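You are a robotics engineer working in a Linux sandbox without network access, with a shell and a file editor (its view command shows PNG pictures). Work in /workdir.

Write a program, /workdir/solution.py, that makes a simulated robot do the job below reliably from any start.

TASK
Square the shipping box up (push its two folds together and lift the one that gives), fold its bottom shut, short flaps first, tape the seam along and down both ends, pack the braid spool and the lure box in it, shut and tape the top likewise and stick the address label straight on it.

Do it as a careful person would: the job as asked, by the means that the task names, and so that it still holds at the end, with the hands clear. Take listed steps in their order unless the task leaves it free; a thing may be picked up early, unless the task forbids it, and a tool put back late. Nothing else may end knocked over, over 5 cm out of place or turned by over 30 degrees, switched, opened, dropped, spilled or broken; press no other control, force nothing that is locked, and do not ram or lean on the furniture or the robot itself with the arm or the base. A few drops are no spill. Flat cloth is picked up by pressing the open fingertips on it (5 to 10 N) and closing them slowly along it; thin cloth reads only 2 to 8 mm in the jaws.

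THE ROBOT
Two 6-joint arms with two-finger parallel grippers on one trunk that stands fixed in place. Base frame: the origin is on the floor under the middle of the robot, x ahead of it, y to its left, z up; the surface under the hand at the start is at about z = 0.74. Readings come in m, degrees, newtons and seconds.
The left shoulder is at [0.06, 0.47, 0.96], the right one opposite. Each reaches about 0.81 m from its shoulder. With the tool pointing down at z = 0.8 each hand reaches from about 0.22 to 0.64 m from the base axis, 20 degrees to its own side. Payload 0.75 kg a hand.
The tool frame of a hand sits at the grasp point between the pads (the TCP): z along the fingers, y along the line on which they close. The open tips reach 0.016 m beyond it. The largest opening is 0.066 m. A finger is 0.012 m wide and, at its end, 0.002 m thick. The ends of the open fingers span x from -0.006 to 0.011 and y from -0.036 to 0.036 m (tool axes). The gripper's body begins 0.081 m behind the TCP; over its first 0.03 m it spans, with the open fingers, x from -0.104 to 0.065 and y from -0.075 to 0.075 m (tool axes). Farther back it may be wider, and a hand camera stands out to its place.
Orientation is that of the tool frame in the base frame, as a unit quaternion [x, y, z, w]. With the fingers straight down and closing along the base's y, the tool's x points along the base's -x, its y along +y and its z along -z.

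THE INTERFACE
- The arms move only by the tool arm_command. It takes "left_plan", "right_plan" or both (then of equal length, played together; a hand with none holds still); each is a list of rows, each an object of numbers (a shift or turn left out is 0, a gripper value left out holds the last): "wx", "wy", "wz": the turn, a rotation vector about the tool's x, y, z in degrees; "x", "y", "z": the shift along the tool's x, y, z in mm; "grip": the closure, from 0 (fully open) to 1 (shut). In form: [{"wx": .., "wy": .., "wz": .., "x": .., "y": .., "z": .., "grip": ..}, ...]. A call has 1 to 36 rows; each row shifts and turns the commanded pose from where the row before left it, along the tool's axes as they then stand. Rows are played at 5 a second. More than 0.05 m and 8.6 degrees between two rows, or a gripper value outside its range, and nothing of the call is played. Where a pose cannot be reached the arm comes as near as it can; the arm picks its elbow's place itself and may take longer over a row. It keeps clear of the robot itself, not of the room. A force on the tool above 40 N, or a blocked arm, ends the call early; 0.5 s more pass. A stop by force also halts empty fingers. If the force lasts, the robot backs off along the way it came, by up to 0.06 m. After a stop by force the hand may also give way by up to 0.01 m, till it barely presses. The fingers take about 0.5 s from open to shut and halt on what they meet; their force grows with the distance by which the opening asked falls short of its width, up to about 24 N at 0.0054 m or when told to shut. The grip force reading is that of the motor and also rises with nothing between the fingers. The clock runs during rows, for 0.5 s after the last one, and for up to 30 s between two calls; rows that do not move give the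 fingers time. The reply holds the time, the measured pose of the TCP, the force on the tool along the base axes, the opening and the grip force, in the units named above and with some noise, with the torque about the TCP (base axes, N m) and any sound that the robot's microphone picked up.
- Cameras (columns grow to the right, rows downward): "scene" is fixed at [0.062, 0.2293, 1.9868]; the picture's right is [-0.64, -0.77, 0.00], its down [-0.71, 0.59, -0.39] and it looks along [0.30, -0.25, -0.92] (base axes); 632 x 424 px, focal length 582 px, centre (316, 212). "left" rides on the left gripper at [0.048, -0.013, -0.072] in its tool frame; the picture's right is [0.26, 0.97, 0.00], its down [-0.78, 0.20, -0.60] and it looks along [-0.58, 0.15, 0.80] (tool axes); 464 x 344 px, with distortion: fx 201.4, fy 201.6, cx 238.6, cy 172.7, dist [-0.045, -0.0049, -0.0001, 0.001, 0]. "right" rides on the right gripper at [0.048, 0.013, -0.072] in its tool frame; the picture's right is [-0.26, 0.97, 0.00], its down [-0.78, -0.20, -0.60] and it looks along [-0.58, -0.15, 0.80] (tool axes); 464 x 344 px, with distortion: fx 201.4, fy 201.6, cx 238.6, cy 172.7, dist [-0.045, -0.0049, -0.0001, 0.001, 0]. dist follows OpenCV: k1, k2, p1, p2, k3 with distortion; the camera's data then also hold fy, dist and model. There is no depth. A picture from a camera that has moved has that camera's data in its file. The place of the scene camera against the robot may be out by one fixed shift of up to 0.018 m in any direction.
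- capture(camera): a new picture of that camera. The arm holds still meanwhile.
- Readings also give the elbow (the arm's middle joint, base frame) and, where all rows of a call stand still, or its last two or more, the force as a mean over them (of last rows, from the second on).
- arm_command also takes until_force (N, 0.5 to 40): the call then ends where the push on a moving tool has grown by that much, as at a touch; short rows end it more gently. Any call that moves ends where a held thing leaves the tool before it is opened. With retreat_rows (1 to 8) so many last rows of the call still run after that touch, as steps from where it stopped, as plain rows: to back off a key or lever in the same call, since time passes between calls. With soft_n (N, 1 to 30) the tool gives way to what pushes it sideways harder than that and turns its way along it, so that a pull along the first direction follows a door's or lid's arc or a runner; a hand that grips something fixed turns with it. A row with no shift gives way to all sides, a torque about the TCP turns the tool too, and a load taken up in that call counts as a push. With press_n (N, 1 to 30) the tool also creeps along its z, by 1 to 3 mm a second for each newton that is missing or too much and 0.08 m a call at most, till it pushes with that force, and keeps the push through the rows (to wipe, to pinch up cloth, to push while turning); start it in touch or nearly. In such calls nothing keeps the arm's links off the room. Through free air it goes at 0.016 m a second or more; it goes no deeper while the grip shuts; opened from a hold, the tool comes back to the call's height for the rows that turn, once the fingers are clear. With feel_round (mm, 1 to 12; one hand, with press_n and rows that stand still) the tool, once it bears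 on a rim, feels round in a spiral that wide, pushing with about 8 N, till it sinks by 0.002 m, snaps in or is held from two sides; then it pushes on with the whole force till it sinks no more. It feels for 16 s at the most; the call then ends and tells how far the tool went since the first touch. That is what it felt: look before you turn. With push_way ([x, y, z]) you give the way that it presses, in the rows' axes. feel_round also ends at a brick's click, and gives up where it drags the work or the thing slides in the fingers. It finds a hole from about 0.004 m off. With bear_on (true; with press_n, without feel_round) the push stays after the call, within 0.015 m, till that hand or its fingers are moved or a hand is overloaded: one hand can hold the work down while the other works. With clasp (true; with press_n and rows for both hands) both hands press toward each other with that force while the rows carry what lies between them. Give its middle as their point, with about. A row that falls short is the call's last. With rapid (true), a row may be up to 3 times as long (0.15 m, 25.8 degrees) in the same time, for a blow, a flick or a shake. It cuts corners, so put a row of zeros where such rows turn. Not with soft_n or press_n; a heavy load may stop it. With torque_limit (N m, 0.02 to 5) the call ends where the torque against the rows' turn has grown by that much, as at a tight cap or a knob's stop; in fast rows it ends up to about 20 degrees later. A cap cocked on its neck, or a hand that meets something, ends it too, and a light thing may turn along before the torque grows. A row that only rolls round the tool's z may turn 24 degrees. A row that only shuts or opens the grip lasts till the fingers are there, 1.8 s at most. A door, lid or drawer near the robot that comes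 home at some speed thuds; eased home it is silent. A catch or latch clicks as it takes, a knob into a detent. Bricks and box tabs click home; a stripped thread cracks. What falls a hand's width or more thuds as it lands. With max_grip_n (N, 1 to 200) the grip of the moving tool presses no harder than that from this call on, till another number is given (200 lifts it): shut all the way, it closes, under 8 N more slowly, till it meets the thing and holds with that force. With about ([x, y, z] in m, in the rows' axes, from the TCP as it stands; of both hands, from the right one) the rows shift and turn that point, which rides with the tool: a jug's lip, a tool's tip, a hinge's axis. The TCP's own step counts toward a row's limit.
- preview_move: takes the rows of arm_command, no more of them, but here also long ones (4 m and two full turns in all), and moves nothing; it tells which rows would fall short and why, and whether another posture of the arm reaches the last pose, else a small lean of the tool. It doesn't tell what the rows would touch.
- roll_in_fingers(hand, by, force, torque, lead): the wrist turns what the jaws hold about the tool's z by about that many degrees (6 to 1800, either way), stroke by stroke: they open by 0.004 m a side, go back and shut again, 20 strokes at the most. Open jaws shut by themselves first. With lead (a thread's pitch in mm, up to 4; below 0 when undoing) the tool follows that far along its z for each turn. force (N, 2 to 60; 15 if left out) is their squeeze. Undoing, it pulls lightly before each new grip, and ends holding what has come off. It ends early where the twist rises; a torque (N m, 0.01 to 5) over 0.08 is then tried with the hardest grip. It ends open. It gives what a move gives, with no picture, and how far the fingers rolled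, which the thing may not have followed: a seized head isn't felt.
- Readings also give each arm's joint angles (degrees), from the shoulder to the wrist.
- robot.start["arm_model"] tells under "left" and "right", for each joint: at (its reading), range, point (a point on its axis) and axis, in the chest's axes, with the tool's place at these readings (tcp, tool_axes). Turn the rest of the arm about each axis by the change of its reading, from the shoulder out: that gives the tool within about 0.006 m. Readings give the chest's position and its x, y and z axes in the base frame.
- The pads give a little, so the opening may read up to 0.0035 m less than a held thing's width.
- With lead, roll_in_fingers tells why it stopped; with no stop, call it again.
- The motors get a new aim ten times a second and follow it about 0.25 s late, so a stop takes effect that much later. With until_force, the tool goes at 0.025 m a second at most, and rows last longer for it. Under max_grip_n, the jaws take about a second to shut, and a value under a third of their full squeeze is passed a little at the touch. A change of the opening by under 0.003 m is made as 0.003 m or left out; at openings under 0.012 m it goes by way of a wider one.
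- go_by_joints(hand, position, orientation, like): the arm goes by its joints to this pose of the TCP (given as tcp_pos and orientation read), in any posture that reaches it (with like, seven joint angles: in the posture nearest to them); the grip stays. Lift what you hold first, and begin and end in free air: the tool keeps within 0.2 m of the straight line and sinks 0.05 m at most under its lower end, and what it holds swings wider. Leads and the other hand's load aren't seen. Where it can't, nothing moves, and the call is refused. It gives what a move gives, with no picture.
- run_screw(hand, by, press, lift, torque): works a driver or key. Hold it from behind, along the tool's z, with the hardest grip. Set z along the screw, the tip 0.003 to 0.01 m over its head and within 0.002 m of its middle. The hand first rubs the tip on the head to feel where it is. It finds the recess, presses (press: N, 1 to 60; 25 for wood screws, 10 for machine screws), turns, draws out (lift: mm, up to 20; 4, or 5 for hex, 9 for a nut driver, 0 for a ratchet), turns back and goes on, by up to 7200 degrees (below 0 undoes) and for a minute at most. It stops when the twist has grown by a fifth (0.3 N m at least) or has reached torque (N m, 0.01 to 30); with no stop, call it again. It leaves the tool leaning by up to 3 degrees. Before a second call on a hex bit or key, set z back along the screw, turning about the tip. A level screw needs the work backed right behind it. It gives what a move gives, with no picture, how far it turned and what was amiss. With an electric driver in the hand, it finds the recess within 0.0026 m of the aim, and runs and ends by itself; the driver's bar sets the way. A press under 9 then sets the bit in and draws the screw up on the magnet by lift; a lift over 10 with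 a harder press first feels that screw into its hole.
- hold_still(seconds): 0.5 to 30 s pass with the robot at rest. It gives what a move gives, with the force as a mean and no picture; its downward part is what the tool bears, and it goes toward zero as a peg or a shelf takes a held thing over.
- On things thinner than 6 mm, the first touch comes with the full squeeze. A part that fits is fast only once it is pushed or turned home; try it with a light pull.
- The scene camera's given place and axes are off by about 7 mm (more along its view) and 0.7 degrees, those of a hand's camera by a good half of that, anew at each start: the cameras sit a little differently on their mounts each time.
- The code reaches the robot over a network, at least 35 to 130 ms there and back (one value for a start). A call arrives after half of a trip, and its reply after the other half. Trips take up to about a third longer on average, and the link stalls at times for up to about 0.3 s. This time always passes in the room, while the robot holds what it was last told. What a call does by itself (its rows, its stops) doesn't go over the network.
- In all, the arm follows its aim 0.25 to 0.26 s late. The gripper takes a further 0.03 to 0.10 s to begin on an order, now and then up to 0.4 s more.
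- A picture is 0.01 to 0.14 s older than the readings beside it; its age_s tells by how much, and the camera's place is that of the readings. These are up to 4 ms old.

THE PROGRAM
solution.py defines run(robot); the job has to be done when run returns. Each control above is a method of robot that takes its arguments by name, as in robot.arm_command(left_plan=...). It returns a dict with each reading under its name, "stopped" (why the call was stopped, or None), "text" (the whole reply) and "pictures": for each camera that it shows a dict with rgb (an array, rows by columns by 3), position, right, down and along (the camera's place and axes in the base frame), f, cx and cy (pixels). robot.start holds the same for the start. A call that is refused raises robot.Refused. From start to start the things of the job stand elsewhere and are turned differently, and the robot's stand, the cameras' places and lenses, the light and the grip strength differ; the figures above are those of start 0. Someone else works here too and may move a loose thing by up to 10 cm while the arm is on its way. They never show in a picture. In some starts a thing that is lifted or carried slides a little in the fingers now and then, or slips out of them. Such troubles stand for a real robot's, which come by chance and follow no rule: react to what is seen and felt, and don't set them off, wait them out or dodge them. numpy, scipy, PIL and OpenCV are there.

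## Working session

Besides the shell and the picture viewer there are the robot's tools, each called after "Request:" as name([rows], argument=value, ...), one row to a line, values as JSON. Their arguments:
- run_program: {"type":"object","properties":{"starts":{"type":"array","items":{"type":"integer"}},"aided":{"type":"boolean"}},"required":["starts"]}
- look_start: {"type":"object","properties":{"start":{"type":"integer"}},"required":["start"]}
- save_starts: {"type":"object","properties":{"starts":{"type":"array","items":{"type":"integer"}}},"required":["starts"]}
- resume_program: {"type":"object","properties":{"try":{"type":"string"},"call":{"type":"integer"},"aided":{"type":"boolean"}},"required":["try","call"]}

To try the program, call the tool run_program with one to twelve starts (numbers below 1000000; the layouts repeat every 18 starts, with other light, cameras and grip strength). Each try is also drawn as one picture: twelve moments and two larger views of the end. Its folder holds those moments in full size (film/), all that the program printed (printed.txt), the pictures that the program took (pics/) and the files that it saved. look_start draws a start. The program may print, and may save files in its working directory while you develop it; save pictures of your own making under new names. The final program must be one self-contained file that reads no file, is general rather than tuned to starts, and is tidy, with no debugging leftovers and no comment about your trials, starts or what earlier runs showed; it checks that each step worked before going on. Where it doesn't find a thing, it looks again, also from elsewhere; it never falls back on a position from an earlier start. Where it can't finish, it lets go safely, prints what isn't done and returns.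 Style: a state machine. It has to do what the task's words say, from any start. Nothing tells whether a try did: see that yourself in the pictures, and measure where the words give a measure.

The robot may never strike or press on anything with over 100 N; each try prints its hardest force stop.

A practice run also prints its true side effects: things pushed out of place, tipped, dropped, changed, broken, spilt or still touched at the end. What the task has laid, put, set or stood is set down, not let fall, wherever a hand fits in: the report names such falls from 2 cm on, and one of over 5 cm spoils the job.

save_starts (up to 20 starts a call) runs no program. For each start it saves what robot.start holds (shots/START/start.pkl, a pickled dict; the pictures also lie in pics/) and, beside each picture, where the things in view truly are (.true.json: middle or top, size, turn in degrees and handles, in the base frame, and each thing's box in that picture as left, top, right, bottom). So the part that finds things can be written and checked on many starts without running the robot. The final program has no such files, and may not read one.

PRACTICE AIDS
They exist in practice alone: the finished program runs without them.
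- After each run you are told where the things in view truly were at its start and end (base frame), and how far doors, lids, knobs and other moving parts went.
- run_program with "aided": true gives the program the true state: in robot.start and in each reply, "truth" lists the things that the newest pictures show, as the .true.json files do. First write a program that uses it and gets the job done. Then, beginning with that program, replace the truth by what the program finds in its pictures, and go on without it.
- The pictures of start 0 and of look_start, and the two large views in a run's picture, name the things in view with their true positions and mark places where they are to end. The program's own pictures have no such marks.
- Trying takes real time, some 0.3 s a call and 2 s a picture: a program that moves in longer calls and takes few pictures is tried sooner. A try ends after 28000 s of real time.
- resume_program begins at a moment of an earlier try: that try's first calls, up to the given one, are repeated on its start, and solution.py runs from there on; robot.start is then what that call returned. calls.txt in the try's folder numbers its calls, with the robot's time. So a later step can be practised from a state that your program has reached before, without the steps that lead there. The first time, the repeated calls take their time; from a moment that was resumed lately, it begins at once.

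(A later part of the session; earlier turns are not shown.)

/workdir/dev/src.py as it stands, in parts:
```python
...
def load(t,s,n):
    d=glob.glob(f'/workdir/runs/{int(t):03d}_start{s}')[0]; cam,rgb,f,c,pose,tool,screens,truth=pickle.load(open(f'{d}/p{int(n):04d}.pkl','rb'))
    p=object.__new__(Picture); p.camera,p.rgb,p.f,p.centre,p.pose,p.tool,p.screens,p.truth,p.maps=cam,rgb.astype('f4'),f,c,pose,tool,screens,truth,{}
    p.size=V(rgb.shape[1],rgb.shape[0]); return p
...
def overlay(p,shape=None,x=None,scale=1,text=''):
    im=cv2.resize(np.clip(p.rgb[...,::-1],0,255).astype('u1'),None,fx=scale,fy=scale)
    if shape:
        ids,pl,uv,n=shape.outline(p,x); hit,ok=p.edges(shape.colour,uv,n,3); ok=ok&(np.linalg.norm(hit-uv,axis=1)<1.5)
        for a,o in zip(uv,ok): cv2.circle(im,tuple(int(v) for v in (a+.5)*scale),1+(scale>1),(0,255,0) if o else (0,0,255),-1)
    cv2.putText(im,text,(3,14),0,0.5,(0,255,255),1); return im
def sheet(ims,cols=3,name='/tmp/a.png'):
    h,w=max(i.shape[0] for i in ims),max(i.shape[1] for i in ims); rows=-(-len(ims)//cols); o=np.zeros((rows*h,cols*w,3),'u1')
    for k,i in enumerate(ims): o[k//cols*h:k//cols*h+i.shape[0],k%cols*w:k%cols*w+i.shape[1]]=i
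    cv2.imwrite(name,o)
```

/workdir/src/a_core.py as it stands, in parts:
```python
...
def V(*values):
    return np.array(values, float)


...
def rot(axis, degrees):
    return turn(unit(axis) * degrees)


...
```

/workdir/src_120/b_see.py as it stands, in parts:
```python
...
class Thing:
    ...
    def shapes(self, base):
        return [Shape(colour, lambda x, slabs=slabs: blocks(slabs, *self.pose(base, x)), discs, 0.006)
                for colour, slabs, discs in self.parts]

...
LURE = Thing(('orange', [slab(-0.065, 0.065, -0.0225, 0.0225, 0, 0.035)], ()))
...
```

Request:
run_program(starts=[68,72,73,74,75,76,78,79,81,82,83,84], aided=true)

```text
start 68: the program ran to its end; ended at 1097 s after 578 calls; force stops 0; side effects: none; picture: runs/122_start68/film.png
truly, at the start (base frame, m): shipping box middle [0.38, -0.106, 0.742], turned -88.0 degrees; braid spool middle [0.457, 0.135, 0.76], turned -109.0 degrees; shipping box inside top [0.336, -0.107, 0.828], turned -88.0 degrees; lure box middle [0.36, 0.125, 0.757], turned -87.0 degrees; address label middle [0.611, 0.129, 0.815], turned -84.0 degrees; shipping box left bottom flap middle [0.289, -0.074, 0.749], turned to 0.0 degrees (shut 90.0, open 0.0); shipping box left wall middle [0.379, -0.071, 0.749], turned to 2.0 degrees (shut 90.0, open 0.0); shipping box front bottom flap middle [0.286, -0.109, 0.742], turned to 0.0 degrees (shut 90.0, open 0.0); shipping box left top flap middle [0.469, -0.067, 0.749], turned to 0.0 degrees (shut 90.0, open 0.0); shipping box front top flap middle [0.474, -0.102, 0.742], turned to 0.0 degrees (shut 90.0, open 0.0); shipping box back bottom flap middle [0.293, -0.279, 0.752], turned to 0.0 degrees (shut 90.0, open 0.0);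 shipping box back wall middle [0.386, -0.275, 0.752], turned to 178.0 degrees (shut 90.0, open 0.0); shipping box back top flap middle [0.48, -0.272, 0.752], turned to 0.0 degrees (shut 90.0, open 0.0); label feeder middle [0.637, 0.131, 0.777], turned -84.0 degrees; leaflet middle [0.752, -0.178, 0.873], turned -82.0 degrees
truly, at the end (base frame, m): shipping box middle [0.453, -0.023, 0.792], turned -33.0 degrees; address label middle [0.436, -0.064, 0.845], turned -123.0 degrees; black crank grip middle [0.48, 0.485, 0.766], turned -90.0 degrees; flanged drag sleeve middle [0.48, 0.57, 0.759], turned -90.0 degrees; red tape gun middle [0.512, -0.546, 0.77], turned -21.0 degrees; gold cap nut middle [0.55, 0.5, 0.757], turned -90.0 degrees; black drag washer middle [0.55, 0.57, 0.759], turned -90.0 degrees; parts board middle [0.555, 0.585, 0.751], turned -90.0 degrees; crank arm middle [0.623, 0.51, 0.772], turned -180.0 degrees
truly, parts that move: shipping box left bottom flap turns from 90 (shut) to 0 (open) degrees: 0 at the start, 0 to 144.4 on the way, 89.7 at the end; shipping box left wall turns from 90 (shut) to 0 (open) degrees: 2 at the start, 2 to 135 on the way, 88.3 at the end; shipping box front bottom flap turns from 90 (shut) to 0 (open) degrees: 0 at the start, -11.4 to 90.3 on the way, 90 at the end; shipping box left top flap turns from 90 (shut) to 0 (open) degrees: 0 at the start, -1.4 to 143.3 on the way, 90 at the end; shipping box front top flap turns from 90 (shut) to 0 (open) degrees: 0 at the start, 0 to 90.3 on the way, 90.3 at the end; shipping box back bottom flap turns from 90 (shut) to 0 (open) degrees: 0 at the start, -11.3 to 90.3 on the way, 90 at the end; shipping box back wall turns from 90 (shut) to 0 (open) degrees: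 178 at the start, 45 to 178 on the way, 91.7 at the end; shipping box back top flap turns from 90 (shut) to 0 (open) degrees: 0 at the start, -1.6 to 90.3 on the way, 90.2 at the end
The box is packed, taped and labelled.

start 72: the program ran to its end; ended at 1096 s after 575 calls; force stops 0; side effects: none; picture: runs/122_start72/film.png
truly, at the start (base frame, m): shipping box middle [0.4, -0.09, 0.742], turned -90.0 degrees; braid spool middle [0.358, 0.067, 0.76], turned -87.0 degrees; shipping box inside top [0.355, -0.09, 0.828], turned -90.0 degrees; lure box middle [0.29, 0.14, 0.757], turned -87.0 degrees; address label middle [0.52, 0.14, 0.815], turned -90.0 degrees; label feeder middle [0.546, 0.14, 0.777], turned -90.0 degrees; shipping box left bottom flap middle [0.31, -0.055, 0.749], turned to 0.0 degrees (shut 90.0, open 0.0); shipping box left wall middle [0.4, -0.055, 0.749], turned to 2.0 degrees (shut 90.0, open 0.0); shipping box front bottom flap middle [0.306, -0.09, 0.742], turned to 0.0 degrees (shut 90.0, open 0.0); shipping box left top flap middle [0.49, -0.055, 0.749], turned to 0.0 degrees (shut 90.0, open 0.0); shipping box back bottom flap middle [0.306, -0.26, 0.752], turned to 0.0 degrees (shut 90.0, open 0.0); black crank grip middle [0.43, 0.485, 0.766], turned -90.0 degrees; shipping box back wall middle [0.4, -0.26, 0.752], turned to 178.0 degrees (shut 90.0, open 0.0); shipping box front top flap middle [0.494, -0.09, 0.742], turned to 0.0 degrees (shut 90.0, open 0.0); shipping box back top flap middle [0.494, -0.26, 0.752], turned to 0.0 degrees (shut 90.0, open 0.0); crank arm middle [0.573, 0.51, 0.772], turned -180.0 degrees
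truly, at the end (base frame, m): shipping box middle [0.447, -0.021, 0.792], turned -33.0 degrees; address label middle [0.426, -0.062, 0.845], turned -124.0 degrees; black crank grip middle [0.43, 0.485, 0.766], turned -90.0 degrees; red tape gun middle [0.418, -0.492, 0.769], turned 10.0 degrees; flanged drag sleeve middle [0.43, 0.57, 0.759], turned -90.0 degrees; gold cap nut middle [0.5, 0.5, 0.757], turned -90.0 degrees; black drag washer middle [0.5, 0.57, 0.759], turned -90.0 degrees; parts board middle [0.505, 0.585, 0.751], turned -90.0 degrees; crank arm middle [0.573, 0.51, 0.772], turned -180.0 degrees
truly, parts that move: shipping box left bottom flap turns from 90 (shut) to 0 (open) degrees: 0 at the start, 0 to 144.4 on the way, 89.7 at the end; shipping box left wall turns from 90 (shut) to 0 (open) degrees: 2 at the start, 2 to 135 on the way, 88 at the end; shipping box front bottom flap turns from 90 (shut) to 0 (open) degrees: 0 at the start, -11.4 to 90.3 on the way, 90 at the end; shipping box left top flap turns from 90 (shut) to 0 (open) degrees: 0 at the start, -1.6 to 143.1 on the way, 90 at the end; shipping box back bottom flap turns from 90 (shut) to 0 (open) degrees: 0 at the start, -13 to 90.3 on the way, 90 at the end; shipping box back wall turns from 90 (shut) to 0 (open) degrees: 178 at the start, 45 to 178 on the way, 91.9 at the end; shipping box front top flap turns from 90 (shut) to 0 (open) degrees: 0 at the start, 0 to 90.3 on the way, 90.3 at the end; shipping box back top flap turns from 90 (shut) to 0 (open) degrees: 0 at the start, -1.5 to 90.3 on the way, 90.1 at the end
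The box is packed, taped and labelled.

start 73: the program ran to its end; ended at 1137 s after 589 calls; force stops 0; side effects: none; picture: runs/122_start73/film.png
truly, at the start (base frame, m): shipping box middle [0.384, -0.011, 0.742], turned -107.0 degrees; braid spool middle [0.436, 0.177, 0.76], turned -137.0 degrees; shipping box inside top [0.341, 0.002, 0.828], turned -107.0 degrees; lure box middle [0.342, 0.328, 0.757], turned 112.0 degrees; address label middle [0.551, 0.245, 0.815], turned -115.0 degrees; shipping box left wall middle [0.394, 0.023, 0.749], turned to 2.0 degrees (shut 90.0, open 0.0); shipping box left bottom flap middle [0.307, 0.049, 0.749], turned to 0.0 degrees (shut 90.0, open 0.0); shipping box front bottom flap middle [0.294, 0.016, 0.742], turned to 0.0 degrees (shut 90.0, open 0.0); shipping box left top flap middle [0.48, -0.003, 0.749], turned to 0.0 degrees (shut 90.0, open 0.0); shipping box front top flap middle [0.474, -0.038, 0.742], turned to 0.0 degrees (shut 90.0, open 0.0); shipping box back wall middle [0.335, -0.174, 0.752], turned to 178.0 degrees (shut 90.0, open 0.0); shipping box back bottom flap middle [0.245, -0.147, 0.752], turned to 0.0 degrees (shut 90.0, open 0.0); label feeder middle [0.575, 0.234, 0.777], turned -115.0 degrees; shipping box back top flap middle [0.425, -0.2, 0.752], turned to 0.0 degrees (shut 90.0, open 0.0); black crank grip middle [0.43, 0.585, 0.766], turned -90.0 degrees; leaflet middle [0.734, -0.075, 0.873], turned -90.0 degrees
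truly, at the end (base frame, m): shipping box middle [0.434, -0.034, 0.792], turned -34.0 degrees; address label middle [0.408, -0.071, 0.845], turned -123.0 degrees; black crank grip middle [0.43, 0.585, 0.766], turned -90.0 degrees; red tape gun middle [0.454, -0.402, 0.769], turned 20.0 degrees; gold cap nut middle [0.5, 0.6, 0.757], turned -90.0 degrees; flanged drag sleeve middle [0.43, 0.67, 0.759], turned -90.0 degrees; black drag washer middle [0.5, 0.67, 0.759], turned -90.0 degrees; label feeder middle [0.575, 0.234, 0.777], turned -115.0 degrees; crank arm middle [0.573, 0.61, 0.772], turned 180.0 degrees; shipping box back wall middle [0.342, -0.181, 0.792], turned to 91.9 degrees (shut 90.0, open 0.0); shipping box back top flap middle [0.366, -0.146, 0.843], turned to 90.1 degrees (shut 90.0, open 0.0)
truly, parts that move: shipping box left wall turns from 90 (shut) to 0 (open) degrees: 2 at the start, 2 to 135 on the way, 88.1 at the end; shipping box left bottom flap turns from 90 (shut) to 0 (open) degrees: 0 at the start, 0 to 143.7 on the way, 89.7 at the end; shipping box front bottom flap turns from 90 (shut) to 0 (open) degrees: 0 at the start, -11.7 to 90.3 on the way, 90 at the end; shipping box left top flap turns from 90 (shut) to 0 (open) degrees: 0 at the start, -1.6 to 143.1 on the way, 90 at the end; shipping box front top flap turns from 90 (shut) to 0 (open) degrees: 0 at the start, 0 to 90.3 on the way, 90.3 at the end; shipping box back wall turns from 90 (shut) to 0 (open) degrees: 178 at the start, 45 to 178 on the way, 91.9 at the end; shipping box back bottom flap turns from 90 (shut) to 0 (open) degrees: 0 at the start, -11.9 to 90.3 on the way, 90 at the end; shipping box back top flap turns from 90 (shut) to 0 (open) degrees: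 0 at the start, -1.4 to 90.3 on the way, 90.1 at the end
The box is packed, taped and labelled.

start 74: the program ran to its end; ended at 1128 s after 584 calls; force stops 0; side effects: none; picture: runs/122_start74/film.png
truly, at the start (base frame, m): braid spool middle [0.418, 0.152, 0.76], turned -67.0 degrees; shipping box inside top [0.355, -0.09, 0.828], turned -90.0 degrees; lure box middle [0.254, 0.204, 0.757], turned 94.0 degrees; address label middle [0.52, 0.14, 0.815], turned -90.0 degrees; shipping box left bottom flap middle [0.31, -0.055, 0.749], turned to 0.0 degrees (shut 90.0, open 0.0); shipping box front bottom flap middle [0.306, -0.09, 0.742], turned to 0.0 degrees (shut 90.0, open 0.0); shipping box left wall middle [0.4, -0.055, 0.749], turned to 2.0 degrees (shut 90.0, open 0.0); shipping box back bottom flap middle [0.306, -0.26, 0.752], turned to 0.0 degrees (shut 90.0, open 0.0); label feeder middle [0.546, 0.14, 0.777], turned -90.0 degrees; shipping box back wall middle [0.4, -0.26, 0.752], turned to 178.0 degrees (shut 90.0, open 0.0); shipping box left top flap middle [0.49, -0.055, 0.749], turned to 0.0 degrees (shut 90.0, open 0.0); shipping box front top flap middle [0.494, -0.09, 0.742], turned to 0.0 degrees (shut 90.0, open 0.0); shipping box back top flap middle [0.494, -0.26, 0.752], turned to 0.0 degrees (shut 90.0, open 0.0)
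truly, at the end (base frame, m): address label middle [0.421, -0.073, 0.845], turned -127.0 degrees; black crank grip middle [0.43, 0.485, 0.766], turned -90.0 degrees; red tape gun middle [0.421, -0.491, 0.769], turned 9.0 degrees; flanged drag sleeve middle [0.43, 0.57, 0.759], turned -90.0 degrees; gold cap nut middle [0.5, 0.5, 0.757], turned -90.0 degrees; black drag washer middle [0.5, 0.57, 0.759], turned -90.0 degrees; parts board middle [0.505, 0.585, 0.751], turned -90.0 degrees; crank arm middle [0.573, 0.51, 0.772], turned -180.0 degrees
truly, parts that move: shipping box left bottom flap turns from 90 (shut) to 0 (open) degrees: 0 at the start, 0 to 143.9 on the way, 89.7 at the end; shipping box front bottom flap turns from 90 (shut) to 0 (open) degrees: 0 at the start, -11.2 to 90.3 on the way, 90 at the end; shipping box left wall turns from 90 (shut) to 0 (open) degrees: 2 at the start, 2 to 135 on the way, 87.8 at the end; shipping box back bottom flap turns from 90 (shut) to 0 (open) degrees: 0 at the start, -13.6 to 90.3 on the way, 90 at the end; shipping box back wall turns from 90 (shut) to 0 (open) degrees: 178 at the start, 45 to 178 on the way, 92.1 at the end; shipping box left top flap turns from 90 (shut) to 0 (open) degrees: 0 at the start, -1.5 to 143.6 on the way, 90 at the end; shipping box front top flap turns from 90 (shut) to 0 (open) degrees: 0 at the start, -0.4 to 90.3 on the way, 90.3 at the end; shipping box back top flap turns from 90 (shut) to 0 (open) degrees: 0 at the start, -2.3 to 90.3 on the way, 90.1 at the end
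The box is packed, taped and labelled.

start 75: the program ran to its end; ended at 1176 s after 587 calls; force stops 0; side effects: none; picture: runs/122_start75/film.png
truly, at the start (base frame, m): shipping box middle [0.4, -0.14, 0.742], turned -90.0 degrees; braid spool middle [0.383, 0.111, 0.76], turned -95.0 degrees; shipping box inside top [0.355, -0.14, 0.828], turned -90.0 degrees; lure box middle [0.283, 0.071, 0.757], turned 96.0 degrees; address label middle [0.52, 0.09, 0.815], turned -90.0 degrees; shipping box left bottom flap middle [0.31, -0.105, 0.749], turned to 0.0 degrees (shut 90.0, open 0.0); shipping box front bottom flap middle [0.306, -0.14, 0.742], turned to 0.0 degrees (shut 90.0, open 0.0); shipping box left wall middle [0.4, -0.105, 0.749], turned to 2.0 degrees (shut 90.0, open 0.0); label feeder middle [0.546, 0.09, 0.777], turned -90.0 degrees; shipping box back bottom flap middle [0.306, -0.31, 0.752], turned to 0.0 degrees (shut 90.0, open 0.0); shipping box back wall middle [0.4, -0.31, 0.752], turned to 178.0 degrees (shut 90.0, open 0.0); shipping box left top flap middle [0.49, -0.105, 0.749], turned to 0.0 degrees (shut 90.0, open 0.0); shipping box front top flap middle [0.494, -0.14, 0.742], turned to 0.0 degrees (shut 90.0, open 0.0); shipping box back top flap middle [0.494, -0.31, 0.752], turned to 0.0 degrees (shut 90.0, open 0.0); black crank grip middle [0.43, 0.435, 0.766], turned -90.0 degrees; gold cap nut middle [0.5, 0.45, 0.757], turned -90.0 degrees
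truly, at the end (base frame, m): shipping box middle [0.411, -0.059, 0.792], turned -31.0 degrees; address label middle [0.391, -0.102, 0.845], turned -120.0 degrees; black crank grip middle [0.43, 0.435, 0.766], turned -90.0 degrees; flanged drag sleeve middle [0.43, 0.52, 0.759], turned -90.0 degrees; red tape gun middle [0.419, -0.545, 0.769], turned 10.0 degrees; gold cap nut middle [0.5, 0.45, 0.757], turned -90.0 degrees; black drag washer middle [0.5, 0.52, 0.759], turned -90.0 degrees; parts board middle [0.505, 0.535, 0.751], turned -90.0 degrees; crank arm middle [0.573, 0.46, 0.772], turned 180.0 degrees; shipping box back top flap middle [0.35, -0.175, 0.843], turned to 90.1 degrees (shut 90.0, open 0.0); shipping box back wall middle [0.328, -0.212, 0.792], turned to 92.1 degrees (shut 90.0, open 0.0); shipping box right top flap middle [0.437, -0.177, 0.839], turned to 90.0 degrees (shut 90.0, open 0.0)
truly, parts that move: shipping box left bottom flap turns from 90 (shut) to 0 (open) degrees: 0 at the start, 0 to 144.2 on the way, 89.7 at the end; shipping box front bottom flap turns from 90 (shut) to 0 (open) degrees: 0 at the start, -10.8 to 90.3 on the way, 90 at the end; shipping box left wall turns from 90 (shut) to 0 (open) degrees: 2 at the start, 2 to 135 on the way, 87.9 at the end; shipping box back bottom flap turns from 90 (shut) to 0 (open) degrees: 0 at the start, -11.2 to 90.3 on the way, 90 at the end; shipping box back wall turns from 90 (shut) to 0 (open) degrees: 178 at the start, 45 to 178 on the way, 92.1 at the end; shipping box left top flap turns from 90 (shut) to 0 (open) degrees: 0 at the start, -1.3 to 143.6 on the way, 90 at the end; shipping box front top flap turns from 90 (shut) to 0 (open) degrees: 0 at the start, -1.3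 to 90.3 on the way, 90.3 at the end; shipping box back top flap turns from 90 (shut) to 0 (open) degrees: 0 at the start, -1.4 to 90.3 on the way, 90.1 at the end
The box is packed, taped and labelled.

start 76: the program ran to its end; ended at 1111 s after 570 calls; force stops 0; side effects: none; picture: runs/122_start76/film.png
truly, at the start (base frame, m): shipping box middle [0.45, -0.09, 0.742], turned -90.0 degrees; braid spool middle [0.41, 0.085, 0.76], turned -173.0 degrees; shipping box inside top [0.405, -0.09, 0.828], turned -90.0 degrees; lure box middle [0.389, 0.234, 0.757], turned -20.0 degrees; address label middle [0.57, 0.14, 0.815], turned -90.0 degrees; shipping box left bottom flap middle [0.36, -0.055, 0.749], turned to 0.0 degrees (shut 90.0, open 0.0); shipping box front bottom flap middle [0.356, -0.09, 0.742], turned to 0.0 degrees (shut 90.0, open 0.0); shipping box left wall middle [0.45, -0.055, 0.749], turned to 2.0 degrees (shut 90.0, open 0.0); shipping box back bottom flap middle [0.356, -0.26, 0.752], turned to 0.0 degrees (shut 90.0, open 0.0); label feeder middle [0.596, 0.14, 0.777], turned -90.0 degrees; shipping box back wall middle [0.45, -0.26, 0.752], turned to 178.0 degrees (shut 90.0, open 0.0); shipping box left top flap middle [0.54, -0.055, 0.749], turned to 0.0 degrees (shut 90.0, open 0.0); shipping box front top flap middle [0.544, -0.09, 0.742], turned to 0.0 degrees (shut 90.0, open 0.0); shipping box back top flap middle [0.544, -0.26, 0.752], turned to 0.0 degrees (shut 90.0, open 0.0); black crank grip middle [0.48, 0.485, 0.766], turned -90.0 degrees; gold cap nut middle [0.55, 0.5, 0.757], turned -90.0 degrees
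truly, at the end (base frame, m): address label middle [0.418, -0.063, 0.845], turned -121.0 degrees; black crank grip middle [0.48, 0.485, 0.766], turned -90.0 degrees; red tape gun middle [0.479, -0.507, 0.769], turned 5.0 degrees; flanged drag sleeve middle [0.48, 0.57, 0.759], turned -90.0 degrees; gold cap nut middle [0.55, 0.5, 0.757], turned -90.0 degrees; black drag washer middle [0.55, 0.57, 0.759], turned -90.0 degrees; parts board middle [0.555, 0.585, 0.751], turned -90.0 degrees; crank arm middle [0.623, 0.51, 0.772], turned 180.0 degrees; shipping box back wall middle [0.355, -0.174, 0.792], turned to 91.9 degrees (shut 90.0, open 0.0)
truly, parts that move: shipping box left bottom flap turns from 90 (shut) to 0 (open) degrees: 0 at the start, 0 to 144.2 on the way, 89.7 at the end; shipping box front bottom flap turns from 90 (shut) to 0 (open) degrees: 0 at the start, -10.8 to 90.3 on the way, 90 at the end; shipping box left wall turns from 90 (shut) to 0 (open) degrees: 2 at the start, 2 to 135 on the way, 88.1 at the end; shipping box back bottom flap turns from 90 (shut) to 0 (open) degrees: 0 at the start, -13.7 to 90.3 on the way, 90 at the end; shipping box back wall turns from 90 (shut) to 0 (open) degrees: 178 at the start, 45 to 178 on the way, 91.9 at the end; shipping box left top flap turns from 90 (shut) to 0 (open) degrees: 0 at the start, -1.4 to 143.3 on the way, 90 at the end; shipping box front top flap turns from 90 (shut) to 0 (open) degrees: 0 at the start, -2.2 to 90.3 on the way, 90.3 at the end; shipping box back top flap turns from 90 (shut) to 0 (open) degrees: 0 at the start, -1.5 to 90.3 on the way, 90.1 at the end
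The box is packed, taped and labelled.

start 78: the program ran to its end; ended at 1135 s after 568 calls; force stops 0; side effects: none; picture: runs/122_start78/film.png
truly, at the start (base frame, m): shipping box middle [0.329, -0.102, 0.742], turned -75.0 degrees; braid spool middle [0.303, 0.188, 0.76], turned 84.0 degrees; shipping box inside top [0.286, -0.114, 0.828], turned -75.0 degrees; lure box middle [0.405, 0.12, 0.757], turned -109.0 degrees; address label middle [0.552, 0.164, 0.815], turned -93.0 degrees; shipping box left wall middle [0.32, -0.069, 0.749], turned to 2.0 degrees (shut 90.0, open 0.0); shipping box left bottom flap middle [0.233, -0.092, 0.749], turned to 0.0 degrees (shut 90.0, open 0.0); shipping box front bottom flap middle [0.239, -0.127, 0.742], turned to 0.0 degrees (shut 90.0, open 0.0); shipping box left top flap middle [0.407, -0.045, 0.749], turned to 0.0 degrees (shut 90.0, open 0.0); shipping box front top flap middle [0.42, -0.078, 0.742], turned to 0.0 degrees (shut 90.0, open 0.0); shipping box back wall middle [0.374, -0.266, 0.752], turned to 178.0 degrees (shut 90.0, open 0.0); shipping box back bottom flap middle [0.283, -0.291, 0.752], turned to 0.0 degrees (shut 90.0, open 0.0); shipping box back top flap middle [0.464, -0.242, 0.752], turned to 0.0 degrees (shut 90.0, open 0.0); label feeder middle [0.578, 0.163, 0.777], turned -93.0 degrees; leaflet middle [0.713, -0.15, 0.873], turned -94.0 degrees; black crank grip middle [0.43, 0.485, 0.766], turned -90.0 degrees
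truly, at the end (base frame, m): address label middle [0.42, -0.078, 0.845], turned -124.0 degrees; black crank grip middle [0.43, 0.485, 0.766], turned -90.0 degrees; red tape gun middle [0.429, -0.536, 0.769], turned -1.0 degrees; flanged drag sleeve middle [0.43, 0.57, 0.759], turned -90.0 degrees; gold cap nut middle [0.5, 0.5, 0.757], turned -90.0 degrees; black drag washer middle [0.5, 0.57, 0.759], turned -90.0 degrees; parts board middle [0.505, 0.585, 0.751], turned -90.0 degrees; crank arm middle [0.573, 0.51, 0.772], turned 180.0 degrees; shipping box back wall middle [0.351, -0.183, 0.792], turned to 92.1 degrees (shut 90.0, open 0.0); shipping box back top flap middle [0.373, -0.146, 0.843], turned to 90.2 degrees (shut 90.0, open 0.0)
truly, parts that move: shipping box left wall turns from 90 (shut) to 0 (open) degrees: 2 at the start, 2 to 135 on the way, 87.9 at the end; shipping box left bottom flap turns from 90 (shut) to 0 (open) degrees: 0 at the start, 0 to 144 on the way, 89.7 at the end; shipping box front bottom flap turns from 90 (shut) to 0 (open) degrees: 0 at the start, -11.3 to 90.3 on the way, 90 at the end; shipping box left top flap turns from 90 (shut) to 0 (open) degrees: 0 at the start, -1.5 to 143.6 on the way, 90 at the end; shipping box front top flap turns from 90 (shut) to 0 (open) degrees: 0 at the start, 0 to 90.3 on the way, 90.3 at the end; shipping box back wall turns from 90 (shut) to 0 (open) degrees: 178 at the start, 45 to 178 on the way, 92.1 at the end; shipping box back bottom flap turns from 90 (shut) to 0 (open) degrees: 0 at the start, -13 to 90.3 on the way, 90 at the end; shipping box back top flap turns from 90 (shut) to 0 (open) degrees: 0 at the start, -1.2 to 90.3 on the way, 90.2 at the end
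The box is packed, taped and labelled.

start 79: the program ran to its end; ended at 1105 s after 576 calls; force stops 0; side effects: none; picture: runs/122_start79/film.png
truly, at the start (base frame, m): shipping box middle [0.4, -0.09, 0.742], turned -90.0 degrees; braid spool middle [0.394, 0.173, 0.76], turned -99.0 degrees; shipping box inside top [0.355, -0.09, 0.828], turned -90.0 degrees; lure box middle [0.249, 0.2, 0.757], turned 90.0 degrees; address label middle [0.52, 0.14, 0.815], turned -90.0 degrees; shipping box front bottom flap middle [0.306, -0.09, 0.742], turned to 0.0 degrees (shut 90.0, open 0.0); shipping box left bottom flap middle [0.31, -0.055, 0.749], turned to 0.0 degrees (shut 90.0, open 0.0); shipping box left wall middle [0.4, -0.055, 0.749], turned to 2.0 degrees (shut 90.0, open 0.0); shipping box back bottom flap middle [0.306, -0.26, 0.752], turned to 0.0 degrees (shut 90.0, open 0.0); label feeder middle [0.546, 0.14, 0.777], turned -90.0 degrees; shipping box back wall middle [0.4, -0.26, 0.752], turned to 178.0 degrees (shut 90.0, open 0.0); shipping box right bottom flap middle [0.31, -0.295, 0.745], turned to -0.0 degrees (shut 90.0, open 0.0); shipping box right wall middle [0.4, -0.295, 0.745], turned to 2.0 degrees (shut 90.0, open 0.0); shipping box front top flap middle [0.494, -0.09, 0.742], turned to 0.0 degrees (shut 90.0, open 0.0); shipping box left top flap middle [0.49, -0.055, 0.749], turned to 0.0 degrees (shut 90.0, open 0.0); shipping box back top flap middle [0.494, -0.26, 0.752], turned to 0.0 degrees (shut 90.0, open 0.0)
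truly, at the end (base frame, m): address label middle [0.422, -0.064, 0.845], turned -124.0 degrees; black crank grip middle [0.43, 0.485, 0.766], turned -90.0 degrees; red tape gun middle [0.418, -0.492, 0.769], turned 10.0 degrees; flanged drag sleeve middle [0.43, 0.57, 0.759], turned -90.0 degrees; gold cap nut middle [0.5, 0.5, 0.757], turned -90.0 degrees; black drag washer middle [0.5, 0.57, 0.759], turned -90.0 degrees; parts board middle [0.505, 0.585, 0.751], turned -90.0 degrees; crank arm middle [0.573, 0.51, 0.772], turned 180.0 degrees
truly, parts that move: shipping box front bottom flap turns from 90 (shut) to 0 (open) degrees: 0 at the start, -10.8 to 90.3 on the way, 90 at the end; shipping box left bottom flap turns from 90 (shut) to 0 (open) degrees: 0 at the start, 0 to 144.3 on the way, 89.7 at the end; shipping box left wall turns from 90 (shut) to 0 (open) degrees: 2 at the start, 2 to 135 on the way, 87.8 at the end; shipping box back bottom flap turns from 90 (shut) to 0 (open) degrees: 0 at the start, -12.6 to 90.3 on the way, 90 at the end; shipping box back wall turns from 90 (shut) to 0 (open) degrees: 178 at the start, 45 to 178 on the way, 92.2 at the end; shipping box right bottom flap turns from 90 (shut) to 0 (open) degrees: -0 at the start, -0 to 143.4 on the way, 89.7 at the end; shipping box right wall turns from 90 (shut) to 0 (open) degrees: 2 at the start, 2 to 135 on the way, 87.8 at the end; shipping box front top flap turns from 90 (shut) to 0 (open) degrees: 0 at the start, -0.4 to 90.3 on the way, 90.3 at the end
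The box is packed, taped and labelled.

start 81: the program ran to its end; ended at 737 s after 363 calls; force stops 0; side effects: order lure was dropped, not set down; lure box was let fall 7 cm into its place; picture: runs/122_start81/film.png
truly, at the start (base frame, m): shipping box middle [0.342, -0.052, 0.742], turned -74.0 degrees; braid spool middle [0.404, 0.209, 0.76], turned 34.0 degrees; shipping box inside top [0.299, -0.065, 0.828], turned -74.0 degrees; lure box middle [0.3, 0.275, 0.757], turned 68.0 degrees; address label middle [0.563, 0.175, 0.815], turned -92.0 degrees; shipping box left bottom flap middle [0.246, -0.044, 0.749], turned to 0.0 degrees (shut 90.0, open 0.0); shipping box left wall middle [0.332, -0.019, 0.749], turned to 2.0 degrees (shut 90.0, open 0.0); shipping box front bottom flap middle [0.252, -0.078, 0.742], turned to 0.0 degrees (shut 90.0, open 0.0); shipping box left top flap middle [0.418, 0.006, 0.749], turned to 0.0 degrees (shut 90.0, open 0.0); shipping box front top flap middle [0.432, -0.026, 0.742], turned to 0.0 degrees (shut 90.0, open 0.0); shipping box back bottom flap middle [0.299, -0.242, 0.752], turned to 0.0 degrees (shut 90.0, open 0.0); shipping box back wall middle [0.389, -0.215, 0.752], turned to 178.0 degrees (shut 90.0, open 0.0); label feeder middle [0.589, 0.174, 0.777], turned -92.0 degrees; shipping box back top flap middle [0.479, -0.189, 0.752], turned to 0.0 degrees (shut 90.0, open 0.0); black crank grip middle [0.43, 0.535, 0.766], turned -90.0 degrees
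truly, at the end (base frame, m): shipping box middle [0.371, 0.0, 0.792], turned 0.0 degrees; braid spool middle [0.404, 0.209, 0.76], turned 34.0 degrees; shipping box inside top [0.371, -0.086, 0.748], turned 0.0 degrees; lure box middle [0.323, 0.231, 0.762], turned 59.0 degrees; address label middle [0.563, 0.175, 0.815], turned -92.0 degrees; black crank grip middle [0.43, 0.535, 0.766], turned -90.0 degrees; red tape gun middle [0.421, -0.416, 0.769], turned -4.0 degrees; gold cap nut middle [0.5, 0.55, 0.757], turned -90.0 degrees; flanged drag sleeve middle [0.43, 0.62, 0.759], turned -90.0 degrees; black drag washer middle [0.5, 0.62, 0.759], turned -90.0 degrees; shipping box back top flap middle [0.378, -0.173, 0.886], turned to 0.7 degrees (shut 90.0, open 0.0); crank arm middle [0.573, 0.56, 0.772], turned -180.0 degrees; parts board middle [0.505, 0.635, 0.751], turned -90.0 degrees
truly, parts that move: shipping box left bottom flap turns from 90 (shut) to 0 (open) degrees: 0 at the start, 0 to 144.4 on the way, 89.9 at the end; shipping box left wall turns from 90 (shut) to 0 (open) degrees: 2 at the start, 2 to 135 on the way, 87.7 at the end; shipping box front bottom flap turns from 90 (shut) to 0 (open) degrees: 0 at the start, -11.2 to 90.3 on the way, 90.2 at the end; shipping box left top flap turns from 90 (shut) to 0 (open) degrees: 0 at the start, -1.5 to 0 on the way, -1.2 at the end; shipping box front top flap turns from 90 (shut) to 0 (open) degrees: 0 at the start, 0 to 8 on the way, 1.3 at the end; shipping box back bottom flap turns from 90 (shut) to 0 (open) degrees: 0 at the start, -12.2 to 90.3 on the way, 90.1 at the end; shipping box back wall turns from 90 (shut) to 0 (open) degrees: 178 at the start, 45 to 178 on the way, 92.3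 at the end; shipping box back top flap turns from 90 (shut) to 0 (open) degrees: 0 at the start, -1.7 to 2.7 on the way, 0.7 at the end
Trouble in pick_item: stopped in row 7 (left hand): the held thing left the tool; the commanded pose is now the measured one
Not done: pack the box, fold the top shut, tape the top, stick the label on

start 82: the program ran to its end; ended at 1125 s after 584 calls; force stops 0; side effects: none; picture: runs/122_start82/film.png
truly, at the start (base frame, m): shipping box middle [0.379, -0.121, 0.742], turned -81.0 degrees; braid spool middle [0.368, 0.204, 0.76], turned 61.0 degrees; shipping box inside top [0.335, -0.128, 0.828], turned -81.0 degrees; lure box middle [0.349, 0.106, 0.757], turned -4.0 degrees; address label middle [0.513, 0.147, 0.815], turned -73.0 degrees; shipping box left bottom flap middle [0.285, -0.1, 0.749], turned to 0.0 degrees (shut 90.0, open 0.0); shipping box left wall middle [0.374, -0.087, 0.749], turned to 2.0 degrees (shut 90.0, open 0.0); shipping box front bottom flap middle [0.287, -0.136, 0.742], turned to 0.0 degrees (shut 90.0, open 0.0); label feeder middle [0.538, 0.154, 0.777], turned -73.0 degrees; shipping box left top flap middle [0.463, -0.073, 0.749], turned to 0.0 degrees (shut 90.0, open 0.0); shipping box front top flap middle [0.472, -0.107, 0.742], turned to 0.0 degrees (shut 90.0, open 0.0); shipping box back bottom flap middle [0.313, -0.304, 0.752], turned to 0.0 degrees (shut 90.0, open 0.0); shipping box back wall middle [0.405, -0.289, 0.752], turned to 178.0 degrees (shut 90.0, open 0.0); shipping box back top flap middle [0.498, -0.275, 0.752], turned to 0.0 degrees (shut 90.0, open 0.0); black crank grip middle [0.43, 0.485, 0.766], turned -90.0 degrees;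 gold cap nut middle [0.5, 0.5, 0.757], turned -90.0 degrees
truly, at the end (base frame, m): shipping box middle [0.421, -0.061, 0.792], turned -27.0 degrees; address label middle [0.405, -0.103, 0.845], turned -118.0 degrees; black crank grip middle [0.43, 0.485, 0.766], turned -90.0 degrees; flanged drag sleeve middle [0.43, 0.57, 0.759], turned -90.0 degrees; gold cap nut middle [0.5, 0.5, 0.757], turned -90.0 degrees; red tape gun middle [0.487, -0.496, 0.769], turned 11.0 degrees; black drag washer middle [0.5, 0.57, 0.759], turned -90.0 degrees; parts board middle [0.505, 0.585, 0.751], turned -90.0 degrees; crank arm middle [0.573, 0.51, 0.772], turned -180.0 degrees; shipping box back wall middle [0.347, -0.219, 0.792], turned to 91.8 degrees (shut 90.0, open 0.0); shipping box back top flap middle [0.366, -0.18, 0.843], turned to 90.1 degrees (shut 90.0, open 0.0); label feeder middle [0.538, 0.154, 0.777], turned -73.0 degrees; shipping box right top flap middle [0.453, -0.177, 0.839], turned to 90.0 degrees (shut 90.0, open 0.0)
truly, parts that move: shipping box left bottom flap turns from 90 (shut) to 0 (open) degrees: 0 at the start, 0 to 143.8 on the way, 89.7 at the end; shipping box left wall turns from 90 (shut) to 0 (open) degrees: 2 at the start, 2 to 135 on the way, 88.2 at the end; shipping box front bottom flap turns from 90 (shut) to 0 (open) degrees: 0 at the start, -11.1 to 90.3 on the way, 90 at the end; shipping box left top flap turns from 90 (shut) to 0 (open) degrees: 0 at the start, -1.5 to 142.8 on the way, 90 at the end; shipping box front top flap turns from 90 (shut) to 0 (open) degrees: 0 at the start, 0 to 90.3 on the way, 90.3 at the end; shipping box back bottom flap turns from 90 (shut) to 0 (open) degrees: 0 at the start, -13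 to 90.3 on the way, 90 at the end; shipping box back wall turns from 90 (shut) to 0 (open) degrees: 178 at the start, 45 to 178 on the way, 91.8 at the end; shipping box back top flap turns from 90 (shut) to 0 (open) degrees: 0 at the start, -1.9 to 90.3 on the way, 90.1 at the end
The box is packed, taped and labelled.

start 83: the program ran to its end; ended at 1134 s after 584 calls; force stops 0; side effects: none; picture: runs/122_start83/film.png
truly, at the start (base frame, m): braid spool middle [0.493, 0.155, 0.76], turned 89.0 degrees; shipping box inside top [0.405, -0.14, 0.828], turned -90.0 degrees; lure box middle [0.323, 0.164, 0.757], turned -91.0 degrees; address label middle [0.57, 0.09, 0.815], turned -90.0 degrees; shipping box back bottom flap middle [0.356, -0.31, 0.752], turned to 0.0 degrees (shut 90.0, open 0.0); shipping box back wall middle [0.45, -0.31, 0.752], turned to 178.0 degrees (shut 90.0, open 0.0); shipping box front bottom flap middle [0.356, -0.14, 0.742], turned to 0.0 degrees (shut 90.0, open 0.0); shipping box left bottom flap middle [0.36, -0.105, 0.749], turned to 0.0 degrees (shut 90.0, open 0.0); shipping box left wall middle [0.45, -0.105, 0.749], turned to 2.0 degrees (shut 90.0, open 0.0); shipping box back top flap middle [0.544, -0.31, 0.752], turned to 0.0 degrees (shut 90.0, open 0.0); shipping box front top flap middle [0.544, -0.14, 0.742], turned to 0.0 degrees (shut 90.0, open 0.0); shipping box left top flap middle [0.54, -0.105, 0.749], turned to 0.0 degrees (shut 90.0, open 0.0); label feeder middle [0.596, 0.09, 0.777], turned -90.0 degrees; red tape gun middle [0.464, -0.541, 0.769], turned 10.0 degrees; leaflet middle [0.784, -0.225, 0.873], turned -90.0 degrees
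truly, at the end (base frame, m): address label middle [0.402, -0.099, 0.845], turned -120.0 degrees; black crank grip middle [0.48, 0.435, 0.766], turned -90.0 degrees; flanged drag sleeve middle [0.48, 0.52, 0.759], turned -90.0 degrees; red tape gun middle [0.469, -0.545, 0.769], turned 10.0 degrees; gold cap nut middle [0.55, 0.45, 0.757], turned -90.0 degrees; black drag washer middle [0.55, 0.52, 0.759], turned -90.0 degrees; parts board middle [0.555, 0.535, 0.751], turned -90.0 degrees; shipping box back wall middle [0.342, -0.213, 0.792], turned to 91.9 degrees (shut 90.0, open 0.0); shipping box back top flap middle [0.363, -0.175, 0.843], turned to 90.1 degrees (shut 90.0, open 0.0); crank arm middle [0.623, 0.46, 0.772], turned 180.0 degrees; shipping box right top flap middle [0.45, -0.176, 0.839], turned to 90.0 degrees (shut 90.0, open 0.0)
truly, parts that move: shipping box back bottom flap turns from 90 (shut) to 0 (open) degrees: 0 at the start, -10.4 to 90.3 on the way, 90 at the end; shipping box back wall turns from 90 (shut) to 0 (open) degrees: 178 at the start, 45 to 178 on the way, 91.9 at the end; shipping box front bottom flap turns from 90 (shut) to 0 (open) degrees: 0 at the start, -12.3 to 90.3 on the way, 90 at the end; shipping box left bottom flap turns from 90 (shut) to 0 (open) degrees: 0 at the start, 0 to 144.5 on the way, 89.7 at the end; shipping box left wall turns from 90 (shut) to 0 (open) degrees: 2 at the start, 2 to 135 on the way, 88.1 at the end; shipping box back top flap turns from 90 (shut) to 0 (open) degrees: 0 at the start, -1.6 to 90.3 on the way, 90.1 at the end; shipping box front top flap turns from 90 (shut) to 0 (open) degrees: 0 at the start, -1.7 to 90.3 on the way, 90.3 at the end; shipping box left top flap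 turns from 90 (shut) to 0 (open) degrees: 0 at the start, -1.5 to 143.1 on the way, 90 at the end
The box is packed, taped and labelled.

start 84: the program ran to its end; ended at 1132 s after 577 calls; force stops 0; side effects: none; picture: runs/122_start84/film.png
truly, at the start (base frame, m): shipping box middle [0.401, -0.121, 0.742], turned -77.0 degrees; braid spool middle [0.388, 0.063, 0.76], turned -5.0 degrees; shipping box inside top [0.357, -0.131, 0.828], turned -77.0 degrees; lure box middle [0.528, 0.182, 0.757], turned -97.0 degrees; address label middle [0.654, 0.146, 0.815], turned -72.0 degrees; shipping box left bottom flap middle [0.305, -0.108, 0.749], turned to 0.0 degrees (shut 90.0, open 0.0); shipping box front bottom flap middle [0.309, -0.143, 0.742], turned to 0.0 degrees (shut 90.0, open 0.0); shipping box left wall middle [0.392, -0.087, 0.749], turned to 2.0 degrees (shut 90.0, open 0.0); shipping box back bottom flap middle [0.349, -0.308, 0.752], turned to 0.0 degrees (shut 90.0, open 0.0); shipping box back wall middle [0.44, -0.286, 0.752], turned to 178.0 degrees (shut 90.0, open 0.0); shipping box left top flap middle [0.48, -0.066, 0.749], turned to 0.0 degrees (shut 90.0, open 0.0); shipping box front top flap middle [0.492, -0.099, 0.742], turned to 0.0 degrees (shut 90.0, open 0.0); shipping box back top flap middle [0.531, -0.265, 0.752], turned to 0.0 degrees (shut 90.0, open 0.0); label feeder middle [0.678, 0.154, 0.777], turned -72.0 degrees
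truly, at the end (base frame, m): shipping box middle [0.43, -0.018, 0.792], turned -33.0 degrees; address label middle [0.411, -0.064, 0.845], turned -123.0 degrees; black crank grip middle [0.53, 0.485, 0.766], turned -90.0 degrees; flanged drag sleeve middle [0.53, 0.57, 0.759], turned -90.0 degrees; gold cap nut middle [0.6, 0.5, 0.757], turned -90.0 degrees; black drag washer middle [0.6, 0.57, 0.759], turned -90.0 degrees
truly, parts that move: shipping box left bottom flap turns from 90 (shut) to 0 (open) degrees: 0 at the start, 0 to 144.3 on the way, 89.7 at the end; shipping box front bottom flap turns from 90 (shut) to 0 (open) degrees: 0 at the start, -10.1 to 90.3 on the way, 90 at the end; shipping box left wall turns from 90 (shut) to 0 (open) degrees: 2 at the start, 2 to 135 on the way, 87.8 at the end; shipping box back bottom flap turns from 90 (shut) to 0 (open) degrees: 0 at the start, -11.3 to 90.3 on the way, 90 at the end; shipping box back wall turns from 90 (shut) to 0 (open) degrees: 178 at the start, 45 to 178 on the way, 92.2 at the end; shipping box left top flap turns from 90 (shut) to 0 (open) degrees: 0 at the start, -1.3 to 143.7 on the way, 90 at the end; shipping box front top flap turns from 90 (shut) to 0 (open) degrees: 0 at the start, -2 to 90.3 on the way, 90.3 at the end; shipping box back top flap turns from 90 (shut) to 0 (open) degrees: 0 at the start, -1.3 to 90.3 on the way, 90 at the end
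The box is packed, taped and labelled.
```

```bash
cd /workdir && awk '/== pick_item/{f=1} f' runs/122_start81/log.txt | grep -v " cap " | awk '/fit /{printf "%s/%s ", $2,$4; next} {print}' | cut -c1-330 | head -50; sed -n 236,320p src/b_see.py
```

```text
== pick_item end 1 at call 308 cpu 36
#309 t639 |l 360 244 1018 e 0 0 1 F -5 4 -4 w65.8 g0 || 374 -87 792 yaw -0 up -1.00 c92 [1 1 1 -1 90 ? ? ?]
orange/0.52       thing 297 270 740 68
white/0.95       thing 555 169 815 -3
white/0.75       thing 397 206 740 0
#312 t645 |l 287 248 971 e -1 -1 2 F 5 -4 1 w65.8 g0 || 374 -87 792 yaw -0 up -1.00 c92 [1 1 1 -1 90 ? ? 90]
#313 t646 |l 289 248 845 e 1 0 1 F 0 -1 3 w65.8 g0 || 374 -87 792 yaw -0 up -1.00 c92 [1 1 ? -1 90 90 ? 90]
orange/0.67       thing 293 273 740 68
#315 t648 |l 284 251 815 e 0 0 0 F 1 0 2 w65.8 g0 || 374 -87 793 yaw -0 up -1.00 c92 [1 ? ? -1 90 90 90 90]
#316 t649 |l 283 252 770 e -1 0 1 F 1 -1 2 w65.8 g0
#317 t652 |l 283 252 768 e -1 1 -1 F -2 0 2 w44.1 g10 L 299 275 758 y67 t0
orange/0.96 orange/0.96 orange/0.55       GAS left -5/0.96 -5/0.96 38/0.55 True
#319 t656 |l 284 251 908 e 0 0 -81 F -1 0 0 w9.6 g0 L 323 231 762 y59 t90 || 374 -87 792 yaw -0 up -1.00 c92 [1 1 1 -1 90 90 ? 90]
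    !! stopped in row 7 (left hand): the held thing left the tool; the commanded pose is now the measured one []
   TROUBLE in pick_item
== recover end 1 at call 319 cpu 38
#320 t658 |l 289 264 1060 e 0 1 5 F -0 -1 -4 w0.0 g22 || 374 -87 792 yaw -0 up -1.00 c92 [1 1 1 -1 90 ? ? ?]
#321 t659 |l 289 265 1061 e 1 2 5 F -1 -1 -3 w0.0 g22 || 374 -86 792 yaw -0 up -1.00 c92 [1 1 1 -1 ? ? ? ?]
#322 t660 |r 300 -522 1081 e 0 -2 1 F 4 -0 2 w65.8 g0
== pick_item end 1 at call 322 cpu 38
#323 t662 |l 301 345 1017 e 1 1 0 F 4 -2 2 w65.8 g0 || 
orange/0.42       thing 318 227 740 61
== pick_item end 1 at call 325 cpu 40
#326 t667 |l 341 144 1017 e 0 1 -1 F -4 6 -2 w65.8 g0 || 374 -87 792 yaw -0 up -1.00 c92 [1 1 1 -1 90 90 ? 90]
orange/0.82       thing 326 222 740 56
== look_inside end 1 at call 328 cpu 41
#329 t673 |l 301 420 1050 e 1 0 0 F 5 -2 2 w65.8 g0 |r 371 -76 994 e -1 1 1 F -6 -9 -4 w65.8 g0 || 374 -86 792 yaw -0 up -1.00 c92 [1 1 1 -1 90 90 90 90]
#332 t678 |r 301 -520 1081 e 1 0 1 F 5 -1 3 w65.8 g0 || 
orange/0.28       thing 284 -64 747 -88
== pick_item end 1 at call 332 cpu 42
#333 t681 |l 361 242 1015 e 0 -1 -2 F -5 3 -3 w65.8 g0 || 374 -87 792 yaw -0 up -1.00 c92 [1 1 1 -1 90 ? ? ?]
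orange/0.35       thing 314 228 740 60
== look_inside end 1 at call 335 cpu 43
#336 t687 |l 300 421 1051 e 0 1 1 F 6 -1 2 w65.8 g0 |r 370 -75 995 e -1 1 3 F -7 -9 -3 w65.8 g0 || 374 -86 792 yaw -0 up -1.00 c92 [1 1 1 -1 90 90 90 90]
#339 t692 |r 300 -521 1080 e 0 -1 0 F 4 -2 2 w65.8 g0 || 
orange/0.22       thing 287 -131 747 -88
== pick_item end 1 at call 339 cpu 44
#340 t695 |l 301 343 1015 e 1 0 -3 F 1 -1 3 w65.8 g0
orange/0.43       thing 318 227 740 61
== look_inside end 1 at call 342 cpu 46
#343 t701 |l 300 423 1049 e 0 3 -1 F -0 -0 -4 w65.8 g0 |r 370 -75 994 e -1 1 2 F -8 -8 -3 w65.8 g0 || 374 -86 792 yaw -0 up -1.00 c92 [1 1 1 -1 90 90 90 90]
#346 t706 |r 302 -521 1081 e 2 -1 1 F 5 0 3 w65.8 g0 || 
orange/0.22       thing 287 -131 747 -88
== pick_item end 1 at call 346 cpu 46
#347 t709 |l 339 142 1018 e -1 -1 1 F -5 6 -2 w65.8 g0 || 374 -87 792 yaw -0 up -1.00 c92 [1 1 1 -1 90 90 ? 90]
orange/0.85       thing 326 221 740 55
== look_inside end 1 at call 349 cpu 47
#350 t715 |l 300 422 1050 e 0 2 0 F 5 -2 2 w65.8 g0 |r 371 -75 993 e -1 1 1 F -7 -8 -3 w65.8 g0 || 374 -86 792 yaw -0 up -1.00 c92 [1 1 1 -1 90 90 90 90]
#353 t720 |r 300 -519 1080 e 0 1 0 F 4 -0 2 w65.8 g0 || 
orange/0.28       thing 284 -64 747 -88
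            if score.max() > best[0]:
                x[:2] += moves[score.argmax(), :2]
                best = score.max(), x
        return best[1], best[0]


class Thing:
    """A rigid thing, given as parts of one colour each: (colour, blocks, which of them are discs)."""

    def __init__(self, *parts):
        self.parts = parts

    @staticmethod
    def pose(base, x):
        return base[0] + base[1] @ x[:3], base[1] @ turn(Z * x[3]) @ turn((x[4], x[5], 0))

    def shapes(self, base):
        return [Shape(colour, lambda x, slabs=slabs: blocks(slabs, *self.pose(base, x)), discs, 0.006)
                for colour, slabs, discs in self.parts]

    def fit(self, pictures, pose, spread, reaches=(24, 12, 6, 3, 3)):
        """The pose that fits the pictures, and the share of the outline that bears it out."""
        first, *others = self.shapes(pose)
        x, share, _ = first.fit(pictures, np.zeros(6), spread, reaches, also=others)
        return self.pose(pose, x), share

    def refit(self, pictures, pose):
        return self.fit(pictures, pose, (0.01, 0.01, 0, 5, 0, 0))

    def find(self, pictures, middle, shift, yaw):
        """Seeks the thing as it lies, round a place and within so many degrees."""
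        origin = np.zeros(3), np.eye(3)
        x, contrast = self.shapes(origin)[0].search(pictures, np.r_[middle, 0, 0, 0], shift, yaw,
                                                    0.008 if yaw else 0.005)
        pose, share = self.refit(pictures, self.pose(origin, x))
        return pose, share * min(contrast / 0.35, 1)


def prism(middle, radius, half_height, n):
    """Blocks that together make a cylinder."""
    return [(middle, rot(Z, angle), V(radius * cosd(60 / n), radius * sind(90 / n), half_height))
            for angle in np.arange(n) * 180 / n]


def disc(middle, radius):
    return middle, np.eye(3), V(radius, radius, 0)


# The tape gun's frame sits in its handle where that is gripped: x to the nose, z up as it lies.
ROLLER, NOSE = V(0.19, -0.034, 0.003), V(0.195, 0, -0.029)
HANDLE = slab(-0.107, 0.021, -0.011, 0.011, -0.014, 0.014)
GUN = Thing(('red', [HANDLE, disc(V(0.082, 0.027, 0.027), 0.036)], (1,)),
            ('tape', prism(V(0.082, 0.027, 0.003), 0.053, 0.024, 12) + prism(ROLLER, 0.014, 0.024, 4)
             + [(V(0.1525, 0.006, 0.003), rot(Z, -60.7), V(0.056, 0.0005, 0.024))], ()))
LURE = Thing(('orange', [slab(-0.065, 0.065, -0.0225, 0.0225, 0, 0.035)], ()))
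SPOOL = Thing(('white', [disc(0.04 * Z, 0.022)], (0,)))
LABEL = Thing(('white', [slab(-0.057, 0.057, -0.038, 0.038, -0.0001, 0.0001)], ()))

# Each thing is sought round a place, within a distance and a turn, and hands keep clear of its bulk.
REGION = {GUN: (V(0.43, -0.49, 0.769), 0.22, 50), LURE: (V(0.38, 0.16, TABLE), 0.25, 90),
          SPOOL: (V(0.38, 0.16, TABLE), 0.25, 0), LABEL: (V(0.57, 0.15, 0.815), 0.2, 40)}
BULK = {GUN: [block for _, slabs, _ in GUN.parts for block in slabs], LURE: LURE.parts[0][1],
        SPOOL: [slab(-0.028, 0.028, -0.028, 0.028, 0, 0.04)],
        LABEL: [slab(-0.057, 0, -0.038, 0.038, -0.03, 0), slab(-0.034, 0.085, -0.06, 0.06, -0.075, 0)]}


def obstacles(pictures, *things):
    """Groups of blocks round those of the things that the pictures show."""
    found = {thing: thing.find(pictures, *REGION[thing]) for thing in things}
    return [blocks(BULK[thing], *pose) for thing, (pose, share) in found.items() if share > 0.4]


def upturned_gun(hand_view, scene):
    """The pose of the gun's handle, if the red hub of the roll shows on the wrong side of that."""
    (p, G), share = Thing(('red', [HANDLE], ())).find([hand_view, scene], REGION[GUN][0], 0.28, 60)
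    usual, wrong = scene.sample(scene.colour('red'),
                                scene.project(p + V((0.082, 0.04, 0.027), (0.082, -0.048, 0.027)) @ G.T))
    return (p, G) if share > 0.5 and wrong > usual + 0.5 else None


FLAT = np.eye(3)
STANDING = np.column_stack([-Z, X, -Y])
FRONT, FAR, BACK, NEAR = range(4)
```

```bash
cd /workdir/dev && python3 - <<'E'
from src import *
ims=[]
for n,pose in ((310,(V(.297,.270,.74),68)),(314,(V(.293,.273,.74),68)),(318,(V(.293,.273,.74),68)),(324,(V(.318,.227,.74),61)),(327,(V(.326,.222,.74),56)),(334,(V(.314,.228,.74),60))):
    p=load(122,81,n); sh=LURE.shapes((pose[0],rot(Z,pose[1])))[0]
    ims.append(overlay(p,sh,np.zeros(6),1,str(n)))
sheet(ims)
E
cd ..; grep -l "left the tool" runs/*/log.txt | while read f; do echo $f $(awk '/^== /{s=$2} /left the tool/{printf "%s ", s}' $f); done | tail -30
```

```text
runs/028_start0/log.txt
runs/099_start26/log.txt pick_item
runs/100_start43/log.txt fetch_gun fetch_gun
runs/110_start45/log.txt pick_item
runs/111_start42/log.txt fetch_gun
runs/111_start54/log.txt fetch_gun
runs/116_start54/log.txt fetch_gun return_gun
runs/116_start65/log.txt pick_item
runs/122_start81/log.txt pick_item
```

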